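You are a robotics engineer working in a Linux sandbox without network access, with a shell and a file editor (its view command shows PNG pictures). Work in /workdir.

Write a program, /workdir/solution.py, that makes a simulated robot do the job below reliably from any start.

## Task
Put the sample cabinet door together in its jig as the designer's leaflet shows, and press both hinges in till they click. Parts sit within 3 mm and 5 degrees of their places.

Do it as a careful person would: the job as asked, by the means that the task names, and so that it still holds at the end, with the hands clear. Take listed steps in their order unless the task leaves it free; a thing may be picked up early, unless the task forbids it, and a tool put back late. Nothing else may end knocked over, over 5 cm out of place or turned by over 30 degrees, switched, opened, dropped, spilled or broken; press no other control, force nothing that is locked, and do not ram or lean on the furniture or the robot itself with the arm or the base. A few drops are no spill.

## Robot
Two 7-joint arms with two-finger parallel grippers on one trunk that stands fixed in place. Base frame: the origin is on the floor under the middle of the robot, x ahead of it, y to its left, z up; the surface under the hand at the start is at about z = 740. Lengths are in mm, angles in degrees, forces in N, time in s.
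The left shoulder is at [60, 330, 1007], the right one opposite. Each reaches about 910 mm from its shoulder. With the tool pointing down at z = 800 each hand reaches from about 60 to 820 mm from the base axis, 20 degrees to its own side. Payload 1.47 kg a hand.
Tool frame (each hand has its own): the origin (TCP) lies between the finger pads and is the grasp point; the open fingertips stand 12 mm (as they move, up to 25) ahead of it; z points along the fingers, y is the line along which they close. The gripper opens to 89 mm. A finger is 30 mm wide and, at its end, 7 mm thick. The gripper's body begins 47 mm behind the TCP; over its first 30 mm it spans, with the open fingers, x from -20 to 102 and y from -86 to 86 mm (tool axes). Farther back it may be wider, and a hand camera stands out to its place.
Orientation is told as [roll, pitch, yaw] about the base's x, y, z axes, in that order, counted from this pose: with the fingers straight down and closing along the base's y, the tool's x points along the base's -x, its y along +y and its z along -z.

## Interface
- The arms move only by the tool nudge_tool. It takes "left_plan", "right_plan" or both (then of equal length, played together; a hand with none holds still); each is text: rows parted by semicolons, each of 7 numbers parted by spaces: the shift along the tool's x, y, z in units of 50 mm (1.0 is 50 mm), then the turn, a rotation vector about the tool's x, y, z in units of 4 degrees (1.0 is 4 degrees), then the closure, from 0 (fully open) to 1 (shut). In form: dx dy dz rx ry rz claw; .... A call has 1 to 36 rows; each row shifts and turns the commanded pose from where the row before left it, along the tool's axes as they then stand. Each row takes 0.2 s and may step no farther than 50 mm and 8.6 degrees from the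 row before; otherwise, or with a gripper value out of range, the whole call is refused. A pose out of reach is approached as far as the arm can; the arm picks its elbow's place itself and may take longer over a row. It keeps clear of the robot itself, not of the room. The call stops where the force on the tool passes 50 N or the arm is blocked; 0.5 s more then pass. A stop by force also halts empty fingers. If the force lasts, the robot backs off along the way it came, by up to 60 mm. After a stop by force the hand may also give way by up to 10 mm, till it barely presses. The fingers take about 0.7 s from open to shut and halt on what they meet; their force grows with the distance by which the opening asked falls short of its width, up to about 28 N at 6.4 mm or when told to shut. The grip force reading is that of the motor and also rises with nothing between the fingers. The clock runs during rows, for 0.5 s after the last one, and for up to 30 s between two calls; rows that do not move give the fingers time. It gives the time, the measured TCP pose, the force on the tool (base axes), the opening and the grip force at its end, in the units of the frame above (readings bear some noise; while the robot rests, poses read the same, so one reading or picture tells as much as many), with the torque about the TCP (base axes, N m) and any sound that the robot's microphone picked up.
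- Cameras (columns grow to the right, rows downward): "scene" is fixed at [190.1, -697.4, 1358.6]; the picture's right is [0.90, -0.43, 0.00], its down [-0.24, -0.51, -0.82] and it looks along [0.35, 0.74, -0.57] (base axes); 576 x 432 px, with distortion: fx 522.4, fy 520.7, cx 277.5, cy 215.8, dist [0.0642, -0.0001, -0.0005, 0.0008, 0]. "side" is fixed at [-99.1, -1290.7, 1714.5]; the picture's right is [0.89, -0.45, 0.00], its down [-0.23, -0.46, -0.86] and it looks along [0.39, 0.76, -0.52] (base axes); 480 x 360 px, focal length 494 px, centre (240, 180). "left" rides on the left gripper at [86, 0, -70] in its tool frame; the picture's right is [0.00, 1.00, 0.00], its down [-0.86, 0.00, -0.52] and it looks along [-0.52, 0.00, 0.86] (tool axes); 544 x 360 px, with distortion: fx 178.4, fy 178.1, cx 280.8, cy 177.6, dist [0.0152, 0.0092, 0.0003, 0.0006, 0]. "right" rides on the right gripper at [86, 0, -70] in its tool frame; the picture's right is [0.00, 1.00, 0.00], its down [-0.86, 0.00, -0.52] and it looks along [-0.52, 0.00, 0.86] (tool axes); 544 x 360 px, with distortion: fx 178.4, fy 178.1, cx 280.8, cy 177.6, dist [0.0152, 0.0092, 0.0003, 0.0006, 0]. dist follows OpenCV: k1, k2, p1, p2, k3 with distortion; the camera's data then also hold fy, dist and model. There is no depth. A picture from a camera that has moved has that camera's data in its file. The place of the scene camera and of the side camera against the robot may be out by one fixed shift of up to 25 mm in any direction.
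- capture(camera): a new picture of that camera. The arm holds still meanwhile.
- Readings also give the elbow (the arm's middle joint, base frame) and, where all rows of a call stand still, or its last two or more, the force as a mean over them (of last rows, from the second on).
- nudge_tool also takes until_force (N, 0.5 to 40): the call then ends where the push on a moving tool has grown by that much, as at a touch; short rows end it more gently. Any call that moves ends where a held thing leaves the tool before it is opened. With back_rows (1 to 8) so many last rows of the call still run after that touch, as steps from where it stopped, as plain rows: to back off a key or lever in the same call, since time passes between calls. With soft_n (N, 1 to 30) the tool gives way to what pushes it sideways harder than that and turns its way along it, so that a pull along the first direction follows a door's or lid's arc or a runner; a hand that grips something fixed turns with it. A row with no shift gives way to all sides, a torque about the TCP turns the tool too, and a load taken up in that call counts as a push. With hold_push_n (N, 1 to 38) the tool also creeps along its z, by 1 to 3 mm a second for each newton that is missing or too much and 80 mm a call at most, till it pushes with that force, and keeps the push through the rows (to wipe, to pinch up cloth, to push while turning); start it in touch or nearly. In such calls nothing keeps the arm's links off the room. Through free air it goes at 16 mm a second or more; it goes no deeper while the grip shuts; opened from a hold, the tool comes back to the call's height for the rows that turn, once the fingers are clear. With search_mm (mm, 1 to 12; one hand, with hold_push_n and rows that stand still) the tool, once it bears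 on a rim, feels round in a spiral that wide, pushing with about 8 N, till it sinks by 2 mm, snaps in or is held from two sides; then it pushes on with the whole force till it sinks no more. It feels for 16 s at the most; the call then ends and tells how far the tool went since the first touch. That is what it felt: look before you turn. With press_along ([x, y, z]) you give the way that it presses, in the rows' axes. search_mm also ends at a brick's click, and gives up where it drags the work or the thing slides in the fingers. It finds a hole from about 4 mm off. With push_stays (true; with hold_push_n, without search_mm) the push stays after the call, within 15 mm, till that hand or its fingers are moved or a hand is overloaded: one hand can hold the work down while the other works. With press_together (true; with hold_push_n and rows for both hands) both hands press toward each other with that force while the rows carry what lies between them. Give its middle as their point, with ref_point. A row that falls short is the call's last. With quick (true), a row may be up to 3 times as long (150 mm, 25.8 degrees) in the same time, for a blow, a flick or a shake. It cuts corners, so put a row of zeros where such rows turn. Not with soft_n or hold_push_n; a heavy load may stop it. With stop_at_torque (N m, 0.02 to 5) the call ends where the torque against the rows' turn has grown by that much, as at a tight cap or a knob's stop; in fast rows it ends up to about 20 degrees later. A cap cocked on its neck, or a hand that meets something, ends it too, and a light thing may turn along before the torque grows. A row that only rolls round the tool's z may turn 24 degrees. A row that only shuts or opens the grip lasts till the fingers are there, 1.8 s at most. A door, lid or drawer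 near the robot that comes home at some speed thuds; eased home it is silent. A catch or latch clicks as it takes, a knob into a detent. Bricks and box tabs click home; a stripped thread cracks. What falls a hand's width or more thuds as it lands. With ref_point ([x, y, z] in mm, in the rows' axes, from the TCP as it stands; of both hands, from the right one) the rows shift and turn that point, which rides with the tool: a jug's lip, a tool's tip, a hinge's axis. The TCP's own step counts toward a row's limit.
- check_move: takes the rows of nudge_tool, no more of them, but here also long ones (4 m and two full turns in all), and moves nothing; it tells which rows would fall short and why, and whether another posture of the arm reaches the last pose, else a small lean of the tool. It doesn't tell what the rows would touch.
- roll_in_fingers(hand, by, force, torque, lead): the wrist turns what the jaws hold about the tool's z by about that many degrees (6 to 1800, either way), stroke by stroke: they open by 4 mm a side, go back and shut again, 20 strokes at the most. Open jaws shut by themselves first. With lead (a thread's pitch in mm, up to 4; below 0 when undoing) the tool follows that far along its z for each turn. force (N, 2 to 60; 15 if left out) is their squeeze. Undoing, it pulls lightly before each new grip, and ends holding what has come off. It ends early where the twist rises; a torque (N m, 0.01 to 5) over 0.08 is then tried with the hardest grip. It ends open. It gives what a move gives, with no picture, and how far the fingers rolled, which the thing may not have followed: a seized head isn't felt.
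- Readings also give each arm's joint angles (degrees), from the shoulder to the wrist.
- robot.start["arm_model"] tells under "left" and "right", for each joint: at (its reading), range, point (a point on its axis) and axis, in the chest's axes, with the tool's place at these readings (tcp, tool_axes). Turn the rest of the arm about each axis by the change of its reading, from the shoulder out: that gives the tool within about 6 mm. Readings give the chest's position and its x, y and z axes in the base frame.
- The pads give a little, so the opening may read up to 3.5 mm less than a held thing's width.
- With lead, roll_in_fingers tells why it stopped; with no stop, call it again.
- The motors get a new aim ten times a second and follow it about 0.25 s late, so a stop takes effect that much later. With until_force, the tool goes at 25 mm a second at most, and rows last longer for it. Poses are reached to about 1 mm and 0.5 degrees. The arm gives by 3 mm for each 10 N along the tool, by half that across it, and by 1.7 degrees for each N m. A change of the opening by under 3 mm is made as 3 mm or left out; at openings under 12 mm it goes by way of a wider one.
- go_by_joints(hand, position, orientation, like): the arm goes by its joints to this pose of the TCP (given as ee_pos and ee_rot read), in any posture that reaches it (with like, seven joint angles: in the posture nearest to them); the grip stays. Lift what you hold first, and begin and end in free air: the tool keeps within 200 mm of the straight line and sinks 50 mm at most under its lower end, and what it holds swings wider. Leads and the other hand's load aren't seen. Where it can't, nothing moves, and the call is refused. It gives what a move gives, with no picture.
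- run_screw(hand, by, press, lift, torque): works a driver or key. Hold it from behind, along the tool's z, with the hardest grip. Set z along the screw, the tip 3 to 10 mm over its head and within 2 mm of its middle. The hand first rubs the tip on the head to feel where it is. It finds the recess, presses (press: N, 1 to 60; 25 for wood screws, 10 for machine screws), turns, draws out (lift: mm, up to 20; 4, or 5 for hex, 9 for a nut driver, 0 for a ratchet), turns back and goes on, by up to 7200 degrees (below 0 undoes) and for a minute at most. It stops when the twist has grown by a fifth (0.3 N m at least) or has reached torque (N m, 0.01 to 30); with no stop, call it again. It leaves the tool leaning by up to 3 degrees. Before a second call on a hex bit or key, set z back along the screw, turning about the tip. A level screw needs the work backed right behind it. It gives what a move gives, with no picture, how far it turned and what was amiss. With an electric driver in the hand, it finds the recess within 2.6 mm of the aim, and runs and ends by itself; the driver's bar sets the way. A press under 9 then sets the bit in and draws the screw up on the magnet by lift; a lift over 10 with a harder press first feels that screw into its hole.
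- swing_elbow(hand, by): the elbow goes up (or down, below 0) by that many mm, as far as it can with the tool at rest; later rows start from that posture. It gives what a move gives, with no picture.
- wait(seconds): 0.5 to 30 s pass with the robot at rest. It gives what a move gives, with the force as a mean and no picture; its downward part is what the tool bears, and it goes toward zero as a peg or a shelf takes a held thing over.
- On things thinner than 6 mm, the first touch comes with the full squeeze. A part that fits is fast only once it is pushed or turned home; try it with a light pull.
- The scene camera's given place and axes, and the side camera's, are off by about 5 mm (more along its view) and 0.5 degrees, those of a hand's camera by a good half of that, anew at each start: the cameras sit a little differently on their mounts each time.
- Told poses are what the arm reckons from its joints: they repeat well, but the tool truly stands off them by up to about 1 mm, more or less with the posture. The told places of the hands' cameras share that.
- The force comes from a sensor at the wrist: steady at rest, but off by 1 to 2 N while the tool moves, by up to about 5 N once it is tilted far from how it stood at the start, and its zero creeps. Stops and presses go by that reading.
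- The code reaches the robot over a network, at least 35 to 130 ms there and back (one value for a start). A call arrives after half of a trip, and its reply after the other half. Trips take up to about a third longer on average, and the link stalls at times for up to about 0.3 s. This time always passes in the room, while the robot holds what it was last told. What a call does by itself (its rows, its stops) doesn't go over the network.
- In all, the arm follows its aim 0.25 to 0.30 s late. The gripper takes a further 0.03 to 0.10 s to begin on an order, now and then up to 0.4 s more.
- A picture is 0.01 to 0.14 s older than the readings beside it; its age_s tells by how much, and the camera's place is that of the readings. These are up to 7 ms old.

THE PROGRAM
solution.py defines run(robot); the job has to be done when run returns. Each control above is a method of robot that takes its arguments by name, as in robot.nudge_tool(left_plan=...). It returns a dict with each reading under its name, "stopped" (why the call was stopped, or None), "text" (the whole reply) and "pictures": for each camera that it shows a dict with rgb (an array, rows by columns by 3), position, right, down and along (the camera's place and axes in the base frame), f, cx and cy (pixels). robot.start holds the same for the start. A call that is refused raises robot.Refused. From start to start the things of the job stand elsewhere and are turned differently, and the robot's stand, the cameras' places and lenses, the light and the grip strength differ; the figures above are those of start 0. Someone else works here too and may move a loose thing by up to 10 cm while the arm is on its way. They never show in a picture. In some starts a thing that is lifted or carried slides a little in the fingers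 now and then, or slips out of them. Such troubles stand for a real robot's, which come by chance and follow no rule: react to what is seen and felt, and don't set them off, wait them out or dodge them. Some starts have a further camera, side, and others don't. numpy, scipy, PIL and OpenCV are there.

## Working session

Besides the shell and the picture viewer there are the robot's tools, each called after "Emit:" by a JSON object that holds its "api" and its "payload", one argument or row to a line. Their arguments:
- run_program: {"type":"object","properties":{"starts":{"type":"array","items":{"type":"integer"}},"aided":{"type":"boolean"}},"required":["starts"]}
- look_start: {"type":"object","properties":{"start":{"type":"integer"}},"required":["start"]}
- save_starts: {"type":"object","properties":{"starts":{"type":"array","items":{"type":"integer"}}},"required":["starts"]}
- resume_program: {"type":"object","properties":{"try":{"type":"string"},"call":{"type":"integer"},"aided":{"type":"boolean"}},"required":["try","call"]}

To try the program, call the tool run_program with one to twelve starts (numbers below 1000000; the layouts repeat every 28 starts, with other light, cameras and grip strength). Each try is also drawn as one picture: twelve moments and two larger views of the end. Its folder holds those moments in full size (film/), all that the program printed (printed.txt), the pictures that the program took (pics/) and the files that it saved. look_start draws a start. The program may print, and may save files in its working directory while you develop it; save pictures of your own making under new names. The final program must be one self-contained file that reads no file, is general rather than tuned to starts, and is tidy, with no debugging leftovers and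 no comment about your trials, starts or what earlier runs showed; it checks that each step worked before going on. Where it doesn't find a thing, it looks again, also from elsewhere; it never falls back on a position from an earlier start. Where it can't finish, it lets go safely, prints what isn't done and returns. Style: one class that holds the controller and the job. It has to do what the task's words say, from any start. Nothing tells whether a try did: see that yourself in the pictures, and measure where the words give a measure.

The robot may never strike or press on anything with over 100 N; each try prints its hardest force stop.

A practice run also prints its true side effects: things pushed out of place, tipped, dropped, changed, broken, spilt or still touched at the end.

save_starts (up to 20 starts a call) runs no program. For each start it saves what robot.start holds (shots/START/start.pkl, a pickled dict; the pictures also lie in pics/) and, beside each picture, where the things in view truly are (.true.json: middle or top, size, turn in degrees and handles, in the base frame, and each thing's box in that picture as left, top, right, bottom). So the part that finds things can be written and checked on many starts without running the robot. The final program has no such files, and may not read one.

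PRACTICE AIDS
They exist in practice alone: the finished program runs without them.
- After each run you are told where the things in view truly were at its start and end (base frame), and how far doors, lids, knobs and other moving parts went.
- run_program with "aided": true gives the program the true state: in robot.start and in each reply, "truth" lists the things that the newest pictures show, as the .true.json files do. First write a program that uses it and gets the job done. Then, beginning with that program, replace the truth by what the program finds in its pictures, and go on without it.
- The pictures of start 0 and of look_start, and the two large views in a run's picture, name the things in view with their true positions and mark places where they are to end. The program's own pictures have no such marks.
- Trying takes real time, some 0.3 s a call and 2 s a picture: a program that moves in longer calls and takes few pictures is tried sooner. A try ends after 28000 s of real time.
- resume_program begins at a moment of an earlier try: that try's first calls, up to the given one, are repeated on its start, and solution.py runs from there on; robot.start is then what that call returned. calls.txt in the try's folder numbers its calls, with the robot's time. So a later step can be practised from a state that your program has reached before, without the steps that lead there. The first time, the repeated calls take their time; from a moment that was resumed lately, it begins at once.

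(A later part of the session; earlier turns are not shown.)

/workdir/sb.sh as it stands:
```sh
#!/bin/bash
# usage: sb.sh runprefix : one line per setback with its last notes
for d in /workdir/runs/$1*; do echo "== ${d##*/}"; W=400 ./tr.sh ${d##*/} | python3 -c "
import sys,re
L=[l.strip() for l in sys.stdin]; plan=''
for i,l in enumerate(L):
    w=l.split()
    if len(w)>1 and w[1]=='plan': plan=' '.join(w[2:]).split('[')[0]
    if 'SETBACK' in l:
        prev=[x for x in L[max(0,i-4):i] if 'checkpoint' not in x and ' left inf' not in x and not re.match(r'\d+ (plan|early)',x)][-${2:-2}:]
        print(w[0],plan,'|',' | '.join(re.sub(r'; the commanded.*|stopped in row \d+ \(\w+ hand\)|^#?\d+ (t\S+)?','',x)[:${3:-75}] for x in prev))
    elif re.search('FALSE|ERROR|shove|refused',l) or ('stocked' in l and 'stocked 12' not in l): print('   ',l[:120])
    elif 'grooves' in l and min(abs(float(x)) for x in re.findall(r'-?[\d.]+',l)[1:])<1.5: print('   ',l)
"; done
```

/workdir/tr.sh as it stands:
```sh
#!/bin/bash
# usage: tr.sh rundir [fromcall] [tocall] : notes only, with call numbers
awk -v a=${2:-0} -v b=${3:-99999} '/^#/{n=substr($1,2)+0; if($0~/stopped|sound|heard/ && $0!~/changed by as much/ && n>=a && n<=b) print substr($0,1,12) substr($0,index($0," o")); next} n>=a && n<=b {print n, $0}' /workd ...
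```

Emit:
{"api": "run_program", "payload": {
  "starts": [130,131,133,134,138,139],
  "aided": true
}}

```text
start 130: the program ran to its end; ended at 1180 s after 751 calls; force stops 0; side effects: none; picture: runs/051_start130/film.png
truly, at the start (base frame, mm): end rail middle [435.0, -175.0, 795.0], turned -96.0 degrees; middle rail middle [571.0, -221.0, 760.0], turned 163.0 degrees; end rail middle [666.0, -413.0, 756.0], turned -148.0 degrees; beadboard slat middle [385.0, 330.0, 769.0], turned -90.0 degrees; beadboard slat middle [493.0, 330.0, 769.0], turned -90.0 degrees; beadboard slat middle [655.0, 330.0, 769.0], turned -90.0 degrees; beadboard slat middle [439.0, 330.0, 769.0], turned -90.0 degrees; beadboard slat middle [547.0, 330.0, 769.0], turned -90.0 degrees; beadboard slat middle [601.0, 330.0, 769.0], turned -90.0 degrees; hinge stile middle [395.0, 20.0, 771.0], turned -89.0 degrees; barrel hinge middle [475.0, -263.0, 756.0], turned -164.0 degrees; barrel hinge middle [610.0, -397.0, 747.0], turned 140.0 degrees; knob stile middle [500.0, 20.0, 771.0], turned -90.0 degrees; door kit board middle [525.0, 20.0, 756.0], turned -90.0 degrees; door leaflet middle [834.0, 80.0, 873.0], turned -93.0 degrees
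truly, at the end (base frame, mm): end rail middle [516.0, 196.0, 847.0], turned -90.0 degrees; middle rail middle [516.0, 19.0, 847.0], turned 90.0 degrees; end rail middle [515.0, -159.0, 847.0], turned 90.0 degrees; beadboard slat middle [515.0, 108.0, 886.0], turned -90.0 degrees; beadboard slat middle [515.0, 107.0, 806.0], turned -90.0 degrees; beadboard slat middle [515.0, 108.0, 846.0], turned -90.0 degrees; beadboard slat middle [515.0, -70.0, 886.0], turned -90.0 degrees; beadboard slat middle [516.0, -69.0, 846.0], turned -90.0 degrees; beadboard slat middle [515.0, -71.0, 806.0], turned -90.0 degrees; hinge stile middle [516.0, 19.0, 923.0], turned -90.0 degrees; barrel hinge middle [516.0, -111.0, 947.0], turned -169.0 degrees; barrel hinge middle [516.0, 149.0, 947.0], turned 122.0 degrees
The door is assembled.

start 131: the program ran to its end; ended at 1634 s after 963 calls; force stops 0; side effects: none; picture: runs/051_start131/film.png
truly, at the start (base frame, mm): end rail middle [733.0, -352.0, 760.0], turned -99.0 degrees; middle rail middle [506.0, -365.0, 760.0], turned -87.0 degrees; end rail middle [601.0, -242.0, 769.0], turned -176.0 degrees; beadboard slat middle [535.0, 330.0, 769.0], turned -90.0 degrees; beadboard slat middle [643.0, 330.0, 769.0], turned -90.0 degrees; beadboard slat middle [805.0, 330.0, 769.0], turned -90.0 degrees; beadboard slat middle [589.0, 330.0, 769.0], turned -90.0 degrees; beadboard slat middle [697.0, 330.0, 769.0], turned -90.0 degrees; beadboard slat middle [751.0, 330.0, 769.0], turned -90.0 degrees; hinge stile middle [538.0, 44.0, 771.0], turned -100.0 degrees; barrel hinge middle [745.0, -30.0, 756.0], turned 50.0 degrees; barrel hinge middle [813.0, -212.0, 756.0], turned 141.0 degrees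; knob stile middle [650.0, 20.0, 771.0], turned -90.0 degrees; door kit board middle [675.0, 20.0, 756.0], turned -90.0 degrees
truly, at the end (base frame, mm): end rail middle [665.0, 198.0, 847.0], turned -90.0 degrees; middle rail middle [665.0, 20.0, 847.0], turned -90.0 degrees; end rail middle [665.0, -157.0, 847.0], turned 90.0 degrees; beadboard slat middle [665.0, 109.0, 806.0], turned -90.0 degrees; beadboard slat middle [665.0, 108.0, 846.0], turned -90.0 degrees; beadboard slat middle [665.0, 108.0, 886.0], turned -90.0 degrees; beadboard slat middle [665.0, -69.0, 806.0], turned 90.0 degrees; beadboard slat middle [665.0, -69.0, 886.0], turned -90.0 degrees; beadboard slat middle [665.0, -69.0, 846.0], turned 90.0 degrees; hinge stile middle [665.0, 20.0, 923.0], turned -90.0 degrees; barrel hinge middle [665.0, -110.0, 947.0], turned -155.0 degrees; barrel hinge middle [665.0, 150.0, 947.0], turned 159.0 degrees
truly, parts that move: drink can ring pull turns from 0 (shut) to 100 (open) degrees: -0 at the start, -0 to -0 on the way, -0 at the end
The door is assembled.

start 133: the program ran to its end; ended at 1379 s after 835 calls; force stops 0; side effects: none; picture: runs/051_start133/film.png
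truly, at the start (base frame, mm): end rail middle [805.0, -200.0, 760.0], turned 2.0 degrees; middle rail middle [687.0, -337.0, 757.0], turned -111.0 degrees; end rail middle [515.0, -185.0, 780.0], turned -19.0 degrees; beadboard slat middle [485.0, 380.0, 769.0], turned -90.0 degrees; beadboard slat middle [593.0, 380.0, 769.0], turned -90.0 degrees; beadboard slat middle [755.0, 380.0, 769.0], turned -90.0 degrees; beadboard slat middle [539.0, 380.0, 769.0], turned -90.0 degrees; beadboard slat middle [647.0, 380.0, 769.0], turned -90.0 degrees; beadboard slat middle [701.0, 380.0, 769.0], turned -90.0 degrees; hinge stile middle [495.0, 70.0, 771.0], turned -89.0 degrees; barrel hinge middle [554.0, -28.0, 756.0], turned -15.0 degrees; barrel hinge middle [788.0, -35.0, 756.0], turned 82.0 degrees; knob stile middle [600.0, 70.0, 771.0], turned -90.0 degrees; door kit board middle [625.0, 70.0, 756.0], turned -90.0 degrees
truly, at the end (base frame, mm): end rail middle [616.0, 248.0, 847.0], turned -90.0 degrees; middle rail middle [616.0, 71.0, 847.0], turned 90.0 degrees; end rail middle [615.0, -107.0, 847.0], turned 90.0 degrees; beadboard slat middle [616.0, 159.0, 846.0], turned -90.0 degrees; beadboard slat middle [616.0, 160.0, 806.0], turned -90.0 degrees; beadboard slat middle [616.0, 159.0, 886.0], turned -90.0 degrees; beadboard slat middle [616.0, -19.0, 886.0], turned -90.0 degrees; beadboard slat middle [616.0, -18.0, 846.0], turned -90.0 degrees; beadboard slat middle [615.0, -18.0, 806.0], turned -90.0 degrees; hinge stile middle [616.0, 70.0, 923.0], turned -90.0 degrees; barrel hinge middle [616.0, -60.0, 947.0], turned 161.0 degrees; barrel hinge middle [616.0, 200.0, 947.0], turned 58.0 degrees
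truly, parts that move: drink can ring pull turns from 0 (shut) to 100 (open) degrees: -0 at the start, -0 to -0 on the way, -0 at the end
The door is assembled.

start 134: the program ran to its end; ended at 1251 s after 811 calls; force stops 0; side effects: none; picture: runs/051_start134/film.png
truly, at the start (base frame, mm): end rail middle [615.0, -404.0, 760.0], turned 7.0 degrees; middle rail middle [591.0, -171.0, 771.0], turned 18.0 degrees; end rail middle [687.0, -182.0, 760.0], turned 168.0 degrees; beadboard slat middle [385.0, 280.0, 769.0], turned -90.0 degrees; beadboard slat middle [493.0, 280.0, 769.0], turned -90.0 degrees; beadboard slat middle [655.0, 280.0, 769.0], turned -90.0 degrees; beadboard slat middle [439.0, 280.0, 769.0], turned -90.0 degrees; beadboard slat middle [547.0, 280.0, 769.0], turned -90.0 degrees; beadboard slat middle [601.0, 280.0, 769.0], turned -90.0 degrees; hinge stile middle [395.0, -30.0, 771.0], turned -89.0 degrees; barrel hinge middle [636.0, -108.0, 756.0], turned -114.0 degrees; barrel hinge middle [286.0, -284.0, 747.0], turned -174.0 degrees; knob stile middle [500.0, -30.0, 771.0], turned -90.0 degrees; door kit board middle [525.0, -30.0, 756.0], turned -90.0 degrees
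truly, at the end (base frame, mm): end rail middle [516.0, 147.0, 847.0], turned -90.0 degrees; middle rail middle [516.0, -30.0, 847.0], turned -90.0 degrees; end rail middle [515.0, -207.0, 847.0], turned 90.0 degrees; beadboard slat middle [516.0, 58.0, 846.0], turned -90.0 degrees; beadboard slat middle [516.0, 59.0, 806.0], turned -90.0 degrees; beadboard slat middle [516.0, 58.0, 886.0], turned -90.0 degrees; beadboard slat middle [515.0, -120.0, 886.0], turned -90.0 degrees; beadboard slat middle [515.0, -119.0, 846.0], turned -90.0 degrees; beadboard slat middle [515.0, -118.0, 806.0], turned -90.0 degrees; hinge stile middle [515.0, -30.0, 923.0], turned -90.0 degrees; barrel hinge middle [516.0, 100.0, 947.0], turned 168.0 degrees; barrel hinge middle [515.0, -160.0, 947.0], turned -100.0 degrees
truly, parts that move: drink can ring pull turns from 0 (shut) to 100 (open) degrees: -0 at the start, -0 to -0 on the way, -0 at the end
The door is assembled.

start 138: the program ran to its end; ended at 2916 s after 1849 calls; force stops 0; side effects: sd rail on the floor; picture: runs/051_start138/film.png
truly, at the start (base frame, mm): end rail middle [590.0, -393.0, 767.0], turned -78.0 degrees; middle rail middle [389.0, -169.0, 759.0], turned -156.0 degrees; end rail middle [615.0, -428.0, 812.0], turned 10.0 degrees; beadboard slat middle [435.0, 280.0, 769.0], turned -90.0 degrees; beadboard slat middle [543.0, 280.0, 769.0], turned -90.0 degrees; beadboard slat middle [705.0, 280.0, 769.0], turned -90.0 degrees; beadboard slat middle [489.0, 280.0, 769.0], turned -90.0 degrees; beadboard slat middle [597.0, 280.0, 769.0], turned -90.0 degrees; beadboard slat middle [651.0, 280.0, 769.0], turned -90.0 degrees; hinge stile middle [445.0, -30.0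, 771.0], turned -89.0 degrees; barrel hinge middle [685.0, -237.0, 756.0], turned -162.0 degrees; barrel hinge middle [593.0, -282.0, 756.0], turned 121.0 degrees; knob stile middle [550.0, -30.0, 771.0], turned -90.0 degrees; door kit board middle [575.0, -30.0, 756.0], turned -90.0 degrees
truly, at the end (base frame, mm): end rail middle [339.0, -110.0, 22.0], turned 175.0 degrees; middle rail middle [565.0, -30.0, 847.0], turned 90.0 degrees; end rail middle [565.0, 147.0, 847.0], turned -90.0 degrees; beadboard slat middle [435.0, 280.0, 769.0], turned -90.0 degrees; beadboard slat middle [543.0, 280.0, 769.0], turned -90.0 degrees; beadboard slat middle [705.0, 280.0, 769.0], turned -90.0 degrees; beadboard slat middle [489.0, 280.0, 769.0], turned -90.0 degrees; beadboard slat middle [597.0, 280.0, 769.0], turned -90.0 degrees; beadboard slat middle [651.0, 280.0, 769.0], turned -90.0 degrees; hinge stile middle [445.0, -30.0, 771.0], turned -89.0 degrees; barrel hinge middle [685.0, -237.0, 756.0], turned -162.0 degrees; barrel hinge middle [675.0, -153.0, 756.0], turned 150.0 degrees
truly, parts that move: drink can ring pull turns from 0 (shut) to 100 (open) degrees: -0 at the start, -0 to -0 on the way, -0 at the end
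Not in place: the right end rail, the teal slat of row 1, the cream slat of row 1, the teal slat of row 2, the cream slat of row 2, the teal slat of row 3, the cream slat of row 3, the hinge stile, the left hinge, the right hinge

start 139: the program ran to its end; ended at 1322 s after 806 calls; force stops 0; side effects: none; picture: runs/051_start139/film.png
truly, at the start (base frame, mm): end rail middle [712.0, -21.0, 760.0], turned -22.0 degrees; middle rail middle [679.0, -206.0, 760.0], turned 167.0 degrees; end rail middle [602.0, -316.0, 780.0], turned -18.0 degrees; beadboard slat middle [485.0, 280.0, 769.0], turned -90.0 degrees; beadboard slat middle [593.0, 280.0, 769.0], turned -90.0 degrees; beadboard slat middle [755.0, 280.0, 769.0], turned -90.0 degrees; beadboard slat middle [539.0, 280.0, 769.0], turned -90.0 degrees; beadboard slat middle [647.0, 280.0, 769.0], turned -90.0 degrees; beadboard slat middle [701.0, 280.0, 769.0], turned -90.0 degrees; hinge stile middle [522.0, -17.0, 771.0], turned -87.0 degrees; barrel hinge middle [650.0, -381.0, 756.0], turned 40.0 degrees; barrel hinge middle [432.0, -105.0, 751.0], turned 174.0 degrees; knob stile middle [600.0, -30.0, 771.0], turned -90.0 degrees; door kit board middle [625.0, -30.0, 756.0], turned -90.0 degrees
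truly, at the end (base frame, mm): end rail middle [615.0, 147.0, 847.0], turned -90.0 degrees; middle rail middle [616.0, -30.0, 847.0], turned 90.0 degrees; end rail middle [616.0, -207.0, 847.0], turned 90.0 degrees; beadboard slat middle [615.0, 59.0, 846.0], turned -90.0 degrees; beadboard slat middle [615.0, 59.0, 806.0], turned -90.0 degrees; beadboard slat middle [616.0, 58.0, 886.0], turned -90.0 degrees; beadboard slat middle [615.0, -119.0, 886.0], turned 90.0 degrees; beadboard slat middle [616.0, -118.0, 846.0], turned -90.0 degrees; beadboard slat middle [616.0, -118.0, 806.0], turned -90.0 degrees; hinge stile middle [616.0, -30.0, 923.0], turned -90.0 degrees; barrel hinge middle [616.0, -160.0, 947.0], turned -77.0 degrees; barrel hinge middle [616.0, 100.0, 947.0], turned 169.0 degrees
truly, parts that move: drink can ring pull turns from 0 (shut) to 100 (open) degrees: -0 at the start, -0 to -0 on the way, -0 at the end
The door is assembled.
```

```bash
cd /workdir; ./sb.sh 051 2 90 | cut -c1-230 | awk '/== 051_start138/{n=0;s=1} /== 051_start139/{s=0} {if(!s||n++<12)print}'; grep -h INJECT runs/051_*/trace.txt
```

```text
== 051_start130
393 left hinge stile the hinge stile 1.31  | pick 0 0.99 [0.32 -1.54 1.64] 0.01 | INJECT drop hinge stile [-143. -6. 168.]
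590 left hinge the left hinge 3.69  | INJECT drop hinge [-145. 139. 196.] |  o27.7 heard: thud
== 051_start131
279 right rail the right end rail 6.10  | pick 0 0.87 [0.24 0.91 0.54] 0.04 |  o11.5 : the held thing left the tool
665 left hinge stile the hinge stile 1.90  | INJECT drop hinge stile [-116. 52. 132.] |  o35.7 heard: thud
734 left hinge stile the hinge stile 1.89  | pick 0 0.99 [0.14 0.66 0.69] -0.05 |  o0.0 : the held thing left the tool
== 051_start133
128 right rail the middle rail 3.26  | pick 0 0.92 [-0.28 -0.21 -0.02] 0.02 |  o0.0 : the held thing left the tool
245 right rail the left end rail 9.01  | pick 0 0.91 [-0.31 0.06 -0.21] -0.18 |  o0.0 [55 54 0 62 -59 48 90] dq 1 db 2 stopped (right hand): the held thing left the tool
520 left hinge stile the hinge stile 1.35  | pick 0 1.00 [0.14 1.14 1.31] -0.09 | INJECT drop hinge stile [-119. 3. 83.]
== 051_start134
134 right rail the right end rail 4.42  | INJECT drop rail [144. -246. 139.] |  o59.2 heard: thud
307 left slat the teal slat of row 1 4.95  | pick 0 0.89 [1.67 -0.58 -1.31] 1.06 | INJECT drop slat [70. 168. 188.]
583 right hinge stile the hinge stile 1.31  | pick 0 1.00 [-0.24 -0.31 0.78] -0.08 | INJECT drop hinge stile [-123. 1. 108.]
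== 051_start138
104 right rail the right end rail 2.30  | grip1 0.37 [1.96 -0. 6.96 0.02 2.61 0.09] T[-4.5 0.1 -28.6] tilt 11/3 | grip2 0.27 [-0.63 0.06 -0.48 -0.02 16.26 0.04] T[-7. -0.7 -21.4] tilt 11/16
246 right rail the right end rail 4.61  | INJECT drop rail [-130. -98. 146.] |  o59.3 heard: thud, thud
    287 stocked 11 16s
    346 stocked 11 14s
346  | stock [('hinge stile', ([445., -30., 772.]), ([-4.48, 0. ])), ('slat', ([435., 280., 768.] | stocked 11 14s
    381 stocked 11 10s
    434 stocked 11 16s
434  | stock [('hinge stile', ([445., -30., 772.]), ([-4.48, 0. ])), ('slat', ([435., 280., 769.] | stocked 11 16s
    469 stocked 11 10s
    524 stocked 11 15s
524  | stock [('hinge stile', ([445., -30., 771.]), ([-4.48, 0. ])), ('slat', ([435., 280., 768.] | stocked 11 15s
== 051_start139
404 right hinge stile the hinge stile 1.33  | pick 0 1.00 [0. -0.46 0.52] 0.00 | INJECT drop hinge stile [-113. 84. 139.]
    456 FALSE hinge [431. -106. 747.] 4.16
671 right hinge the right hinge 3.47  | INJECT drop hinge [-130. 6. 288.] |  o27.5 heard: thud
    729 FALSE hinge [531. -150. 760.] 3.78
   > INJECT drop hinge stile [-143.   -6.  168.]
   > INJECT drop hinge [-145.  139.  196.]
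   > INJECT drop hinge stile [-116.   52.  132.]
   > INJECT drop hinge stile [-119.    3.   83.]
   > INJECT drop rail [ 144. -246.  139.]
   > INJECT drop slat [ 70. 168. 188.]
   > INJECT drop hinge stile [-123.    1.  108.]
   > INJECT drop rail [-130.  -98.  146.]
   > INJECT drop hinge stile [-113.   84.  139.]
   > INJECT drop hinge [-130.    6.  288.]
```

View /workdir/runs/051_start138/film.png

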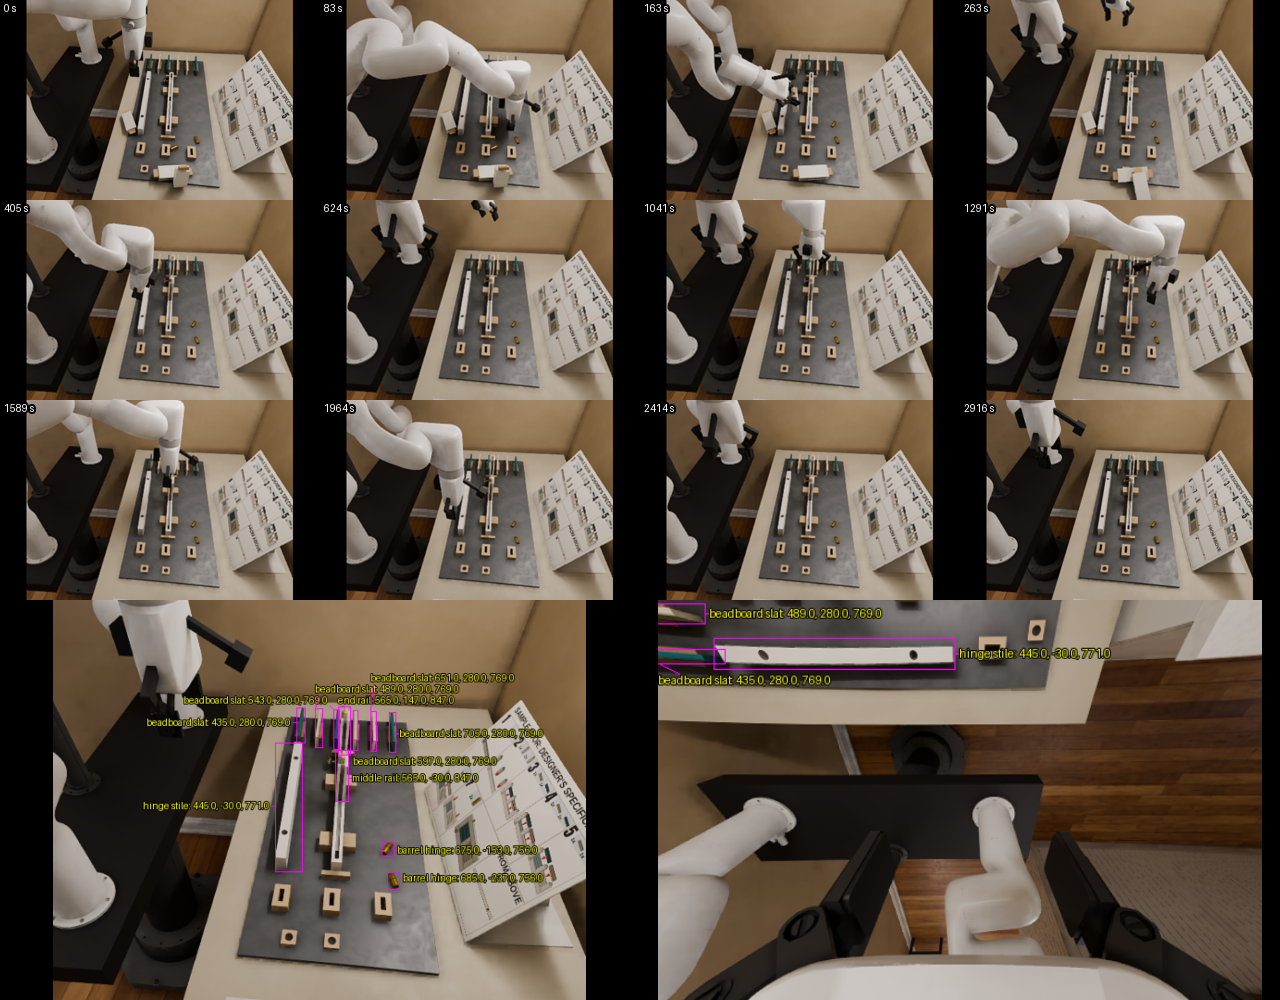

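```bash
cd /workdir && ls && wc -l src/* && cat final.py && cat src/r_job.py
```

```text
__pycache__
build.sh
dev
dv.py
dv_old.py
e1.py
e2.py
e3.py
e4.py
ed.py
final.py
geo.py
meas.py
mont.py
pics
rs.sh
runs
sb.sh
seg.sh
shots
solution.py
src
start0
t1.py
t10.py
t11.py
t12.py
t13.py
t14.py
t2.py
t20.py
t21.py
t22.py
t23.py
t24.py
t25.py
t26.py
t27.py
t28.py
t29.py
t3.py
t30.py
t31.py
t31o.py
t32.py
t33.py
t34.py
t35.py
t4.py
t5.py
t6.py
t7.py
t8.py
t9.py
tr.sh
trace.txt
truth.py
v
    18 src/a_const.py
   175 src/b_geom.py
   144 src/c_arm.py
   181 src/d_vision.py
    91 src/e_shapes.py
   567 src/f_find.py
   104 src/g_grips.py
    51 src/h_seats.py
   398 src/m_control.py
   208 src/n_plan.py
   130 src/o_handle.py
    87 src/p_job.py
   228 src/q_hands.py
   187 src/r_job.py
  2569 total
"""Builds the clean solution.py from src/."""
import glob,re,ast
src=''.join(open(f).read() for f in sorted(glob.glob('/workdir/src/*.py')))
src=src.replace(''',
                    detail=(grips.costs[best], pick_costs[best], place_costs[best]))''',')')
lines=[l for l in src.split('\n') if not re.match(r'\s*(self\.note\(|self\.mark\(\)|raw = views)',l)]
out='\n'.join(lines).rstrip('\n')+'\n'
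out=re.sub(r'\n{4,}','\n\n\n',out)
tree=ast.parse(out)
for word in ('note','truth','detail','open(','pickle','debug','TODO'):
    for i,l in enumerate(out.split('\n')):
        if re.search(r'\b'+re.escape(word),l): print('LEFT',i+1,l.strip())
names=[n.id for n in ast.walk(tree) if isinstance(n,ast.Name) and isinstance(n.ctx,ast.Load)]+[n.attr for n in ast.walk(tree) if isinstance(n,ast.Attribute)]
for n in ast.walk(tree):
    if isinstance(n,ast.FunctionDef):
        if n.name not in names and n.name not in('__init__',): print('UNUSED def',n.name)
        loads={m.id for m in ast.walk(n) if isinstance(m,ast.Name) and isinstance(m.ctx,ast.Load)}
        for v in {m.id for m in ast.walk(n) if isinstance(m,ast.Name) and isinstance(m.ctx,ast.Store)}|{a.arg for a in n.args.args}:
            if v not in loads and v not in('_','self'): print('UNUSED var',n.name,v)
for n in tree.body:
    if isinstance(n,ast.Assign):
        for m in ast.walk(n):
            if isinstance(m,ast.Name) and isinstance(m.ctx,ast.Store) and m.id.isupper() and m.id not in names: print('UNUSED const',m.id)
L=out.split('\n'); print(len(L),'lines; over 120:',[i+1 for i,l in enumerate(L) if len(l)>120],'over 110:',sum(len(l)>110 for l in L))
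open('/workdir/solution.py','w').write(out)

    # ---- the job

    def goals_for(self, part, seats):
        """Every way round in which the part could be let go in one of the seats."""
        kind, right_way, _ = self.reading_of(part)
        turns = [np.eye(4), turn(Z, 180)] if kind == "middle" else [np.eye(4)]
        shorts = SHORTS.get(part.shape.name, ((0, 0),))
        return [make_goal(self.jig @ seat.frame @ about @ same @ right_way, cost, seat, short)
                for seat in seats if seat.kind == kind
                for about in turns for same in part.shape.symmetries for short, cost in shorts
                if short < seat.depth - seat.lead - 6]

    def started_in(self, part, goals):
        """The goal whose seat the part already stands in, the right way round, or None."""
        for goal in goals:
            offset, angle = part.pose[:3, 3] - goal.home[:3, 3], apart(goal.home, part.pose)[1]
            if (np.hypot(*offset[:2]) < 5 and -4 < offset[2] < goal.seat.depth - goal.seat.lead
                    and angle < (25 if part.shape is HINGE else 8)):
                return goal
        return None

    def move(self, plan):
        """Carries out the plan; tells if the part was let go at its goal."""
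        part, reading, left = plan.part, self.reading_of(plan.part)[:2], np.inf
        if self.pick(plan):
            frame = self.line_up(plan)
            kind, right_way, _ = self.reading_of(part)
            if frame is not None and kind == reading[0] and np.allclose(right_way, reading[1]):
                left = self.feel_down(plan, frame)
        self.note("left", left)
        goal = plan.goal
        if left > (goal.depth - goal.seat.lead - 3 if goal.seat else 8):
            self.failed_grasps.append(plan.grasp)
            if part.hand:
                self.put_back(plan)
            return False
        self.let_go(part)
        part.pressed, view = False, self.snap(plan.hand)
        if goal.seat is None:
            self.failed_grasps.append(plan.grasp)
            part.views = [view]
            part.pose, score = self.refit(part, [view], (2, 3))
            self.note("staged", score, view=view, part=part, frame=part.pose)
            return score > 0.4
        if left < 3 and not goal.short:
            part.pose, part.views = frame, [view]
            self.note("seated", self.refit(part, [view], (1, 0.7), (3, 2))[1], view=view, part=part, frame=part.pose)
            if not self.shows(part, [view]):
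                return False
            self.book(part, goal)
        return True

    def book(self, part, goal):
        """Counts the part as seated, unless it is a rail whose grooves prove wrong there."""
        if part.shape is RAIL:
            part.signs = part.signs.clip(-0.5, 0.5)
            self.study(part, part.views)
            self.examine(part, both=True)
            self.note("grooves", part.signs)
        if self.started_in(part, self.goals_for(part, [goal.seat])):
            part.pose, part.seat = goal.home, goal.seat

    def push_home(self, part, goal):
        left = self.press(part, goal)
        self.note("pressed", left)
        part.pressed = True
        clicked = any(np.linalg.norm(click - goal.home[:3, 3]) < 70 for click in self.clicks)
        if not (clicked and abs(left) < 6 if part.shape is HINGE else abs(left) < 2.5):
            return False
        part.pose, part.views = goal.home, []
        self.book(part, goal)
        return True

    def early_plan(self, seats):
        """A move of a part that is within reach now but would hardly be so later, or None."""
        for part in self.loose():
            if part.handy:
                continue
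            seat, then = self.foreseen(part)
            later = then.direct_plan(part, self.goals_for(part, [seat]))
            if later is None or later.cost > DEAR:
                self.examine(part)
                seat, then = self.foreseen(part)
                later = then.plan(part, self.goals_for(part, [seat]))
                now = (self.plan(part, self.goals_for(part, seats))
                       or self.staging_plan(part, self.goals_for(part, [seat]), then))
                self.note("early", part.shape.name, later and later.cost, now and now.cost)
                if now is not None and (later is None or now.cost < later.cost - 3):
                    return now
            part.handy = later is not None
        return None

    def next_plan(self, seats):
        """The easiest move toward filling the seats, or else one that makes room for that."""
        parts = [part for part in self.loose() if self.goals_for(part, seats)]
        plans = [self.direct_plan(part, self.goals_for(part, seats)) for part in parts]
        for index in np.argsort([plan.cost if plan else np.inf for plan in plans]):
            self.examine(parts[index])
            plans[index] = self.plan(parts[index], self.goals_for(parts[index], seats))
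            if plans[index] is not None and plans[index].cost < HOPELESS:
                return plans[index]
        return cheapest(plans + [self.clearing_plan(part, self.goals_for(part, seats)) for part in parts])

    def advance(self, seats):
        """One move toward filling the seats; tells if it went as planned."""
        for part in self.loose():
            goal = self.started_in(part, self.goals_for(part, seats))
            if goal and not part.pressed:
                return self.push_home(part, goal)
        plan = self.early_plan(seats) or self.next_plan(seats)
        self.note("plan", *([plan.hand, plan.part.shape.name, plan.goal.seat and plan.goal.seat.name, plan.cost, np.array(plan.detail), plan.goal.short, plan.width, inverse(plan.grip)[:3, 2:].T.ravel(), plan.part.signs] if plan else []))
        if plan is None:
            stuck = [part for part in self.loose() if self.goals_for(part, seats)]
        else:
            failures = sum(apart(failed, plan.grasp)[0] < 40 for failed in self.failed_grasps)
            stuck = [plan.part] if plan.cost + 6 * failures > HOPELESS else []
        if any(self.shove(part) for part in stuck):
            self.failed_grasps = []
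            return False
        return plan is not None and self.move(plan)

    def look_again(self):
        """Looks the whole board over, and then the table round it if a part is still missing."""
        top = max([STILE_HEIGHT] + [seat.mouth[2] + seat.lead for seat in self.open_seats()])
        unseen = np.array([box(30, 215, (0, top + 55)), UNSEEN[1]])
        views = self.survey(SURVEY, unseen) or self.survey(SURVEY, NO_BOXES)
        if not views:
            return
        fits = [fit_pose(views, JIG, guess, NO_BOXES, ((10, 10, 0.5), (0.05, 0.05, 2)))
                for guess in (self.jig, find_board(views))]
        scores = [support(views, JIG, fit, NO_BOXES)[0] for fit in fits]
        jig = fits[int(scores[1] > scores[0] + 0.1)]
        for part in self.parts:
            part.pose = jig @ inverse(self.jig) @ part.pose
        self.note("jig moved", twist_between(self.jig, jig), np.array(scores))
        self.jig = jig
        self.take_stock(views)
        if len(self.parts) < len(SEATS):
            self.take_stock(views + self.survey(SEARCH, unseen))

    def attempt(self, step, *arguments):
        """Runs a step; where the robot refuses a call, the step has failed."""
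        try:
            return step(*arguments)
        except self.robot.Refused:
            self.empty_hands()
            return False

    def empty_hands(self):
        for part in filter(None, list(self.held.values())):
            self.set_down(part)

    def build(self):
        """Fills the seats in the leaflet's order, for as long as there is hope."""
        setbacks = 0
        for _ in range(MOST_MOVES):
            seats = self.open_seats()
            if not seats or setbacks == MOST_SETBACKS or self.knocks >= MOST_KNOCKS:
                break
            self.mark()
            if not self.attempt(self.advance, seats):
                setbacks += 1
                self.note("SETBACK", say=True)
                self.attempt(self.look_again)
            elif len(self.parts) < len(SEATS) and any(new.step > seats[0].step for new in self.open_seats()):
                self.attempt(self.look_again)

    def stand_back(self):
        self.empty_hands()
        if self.working is not None:
            self.park(self.working)

    def run(self):
        try:
            self.take_stock(self.find_jig())
            self.build()
        except Exception as error:
            self.note("ERROR", __import__("traceback").format_exc(), say=True)
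            print(f"Stopped early: {error!r}")
        self.attempt(self.stand_back)
        undone = [seat.name for seat in self.empty_seats()]
        print("Not in place: " + ", ".join(undone) if undone else "The door is assembled.")


def run(robot):
    DoorAssembler(robot).run()
```

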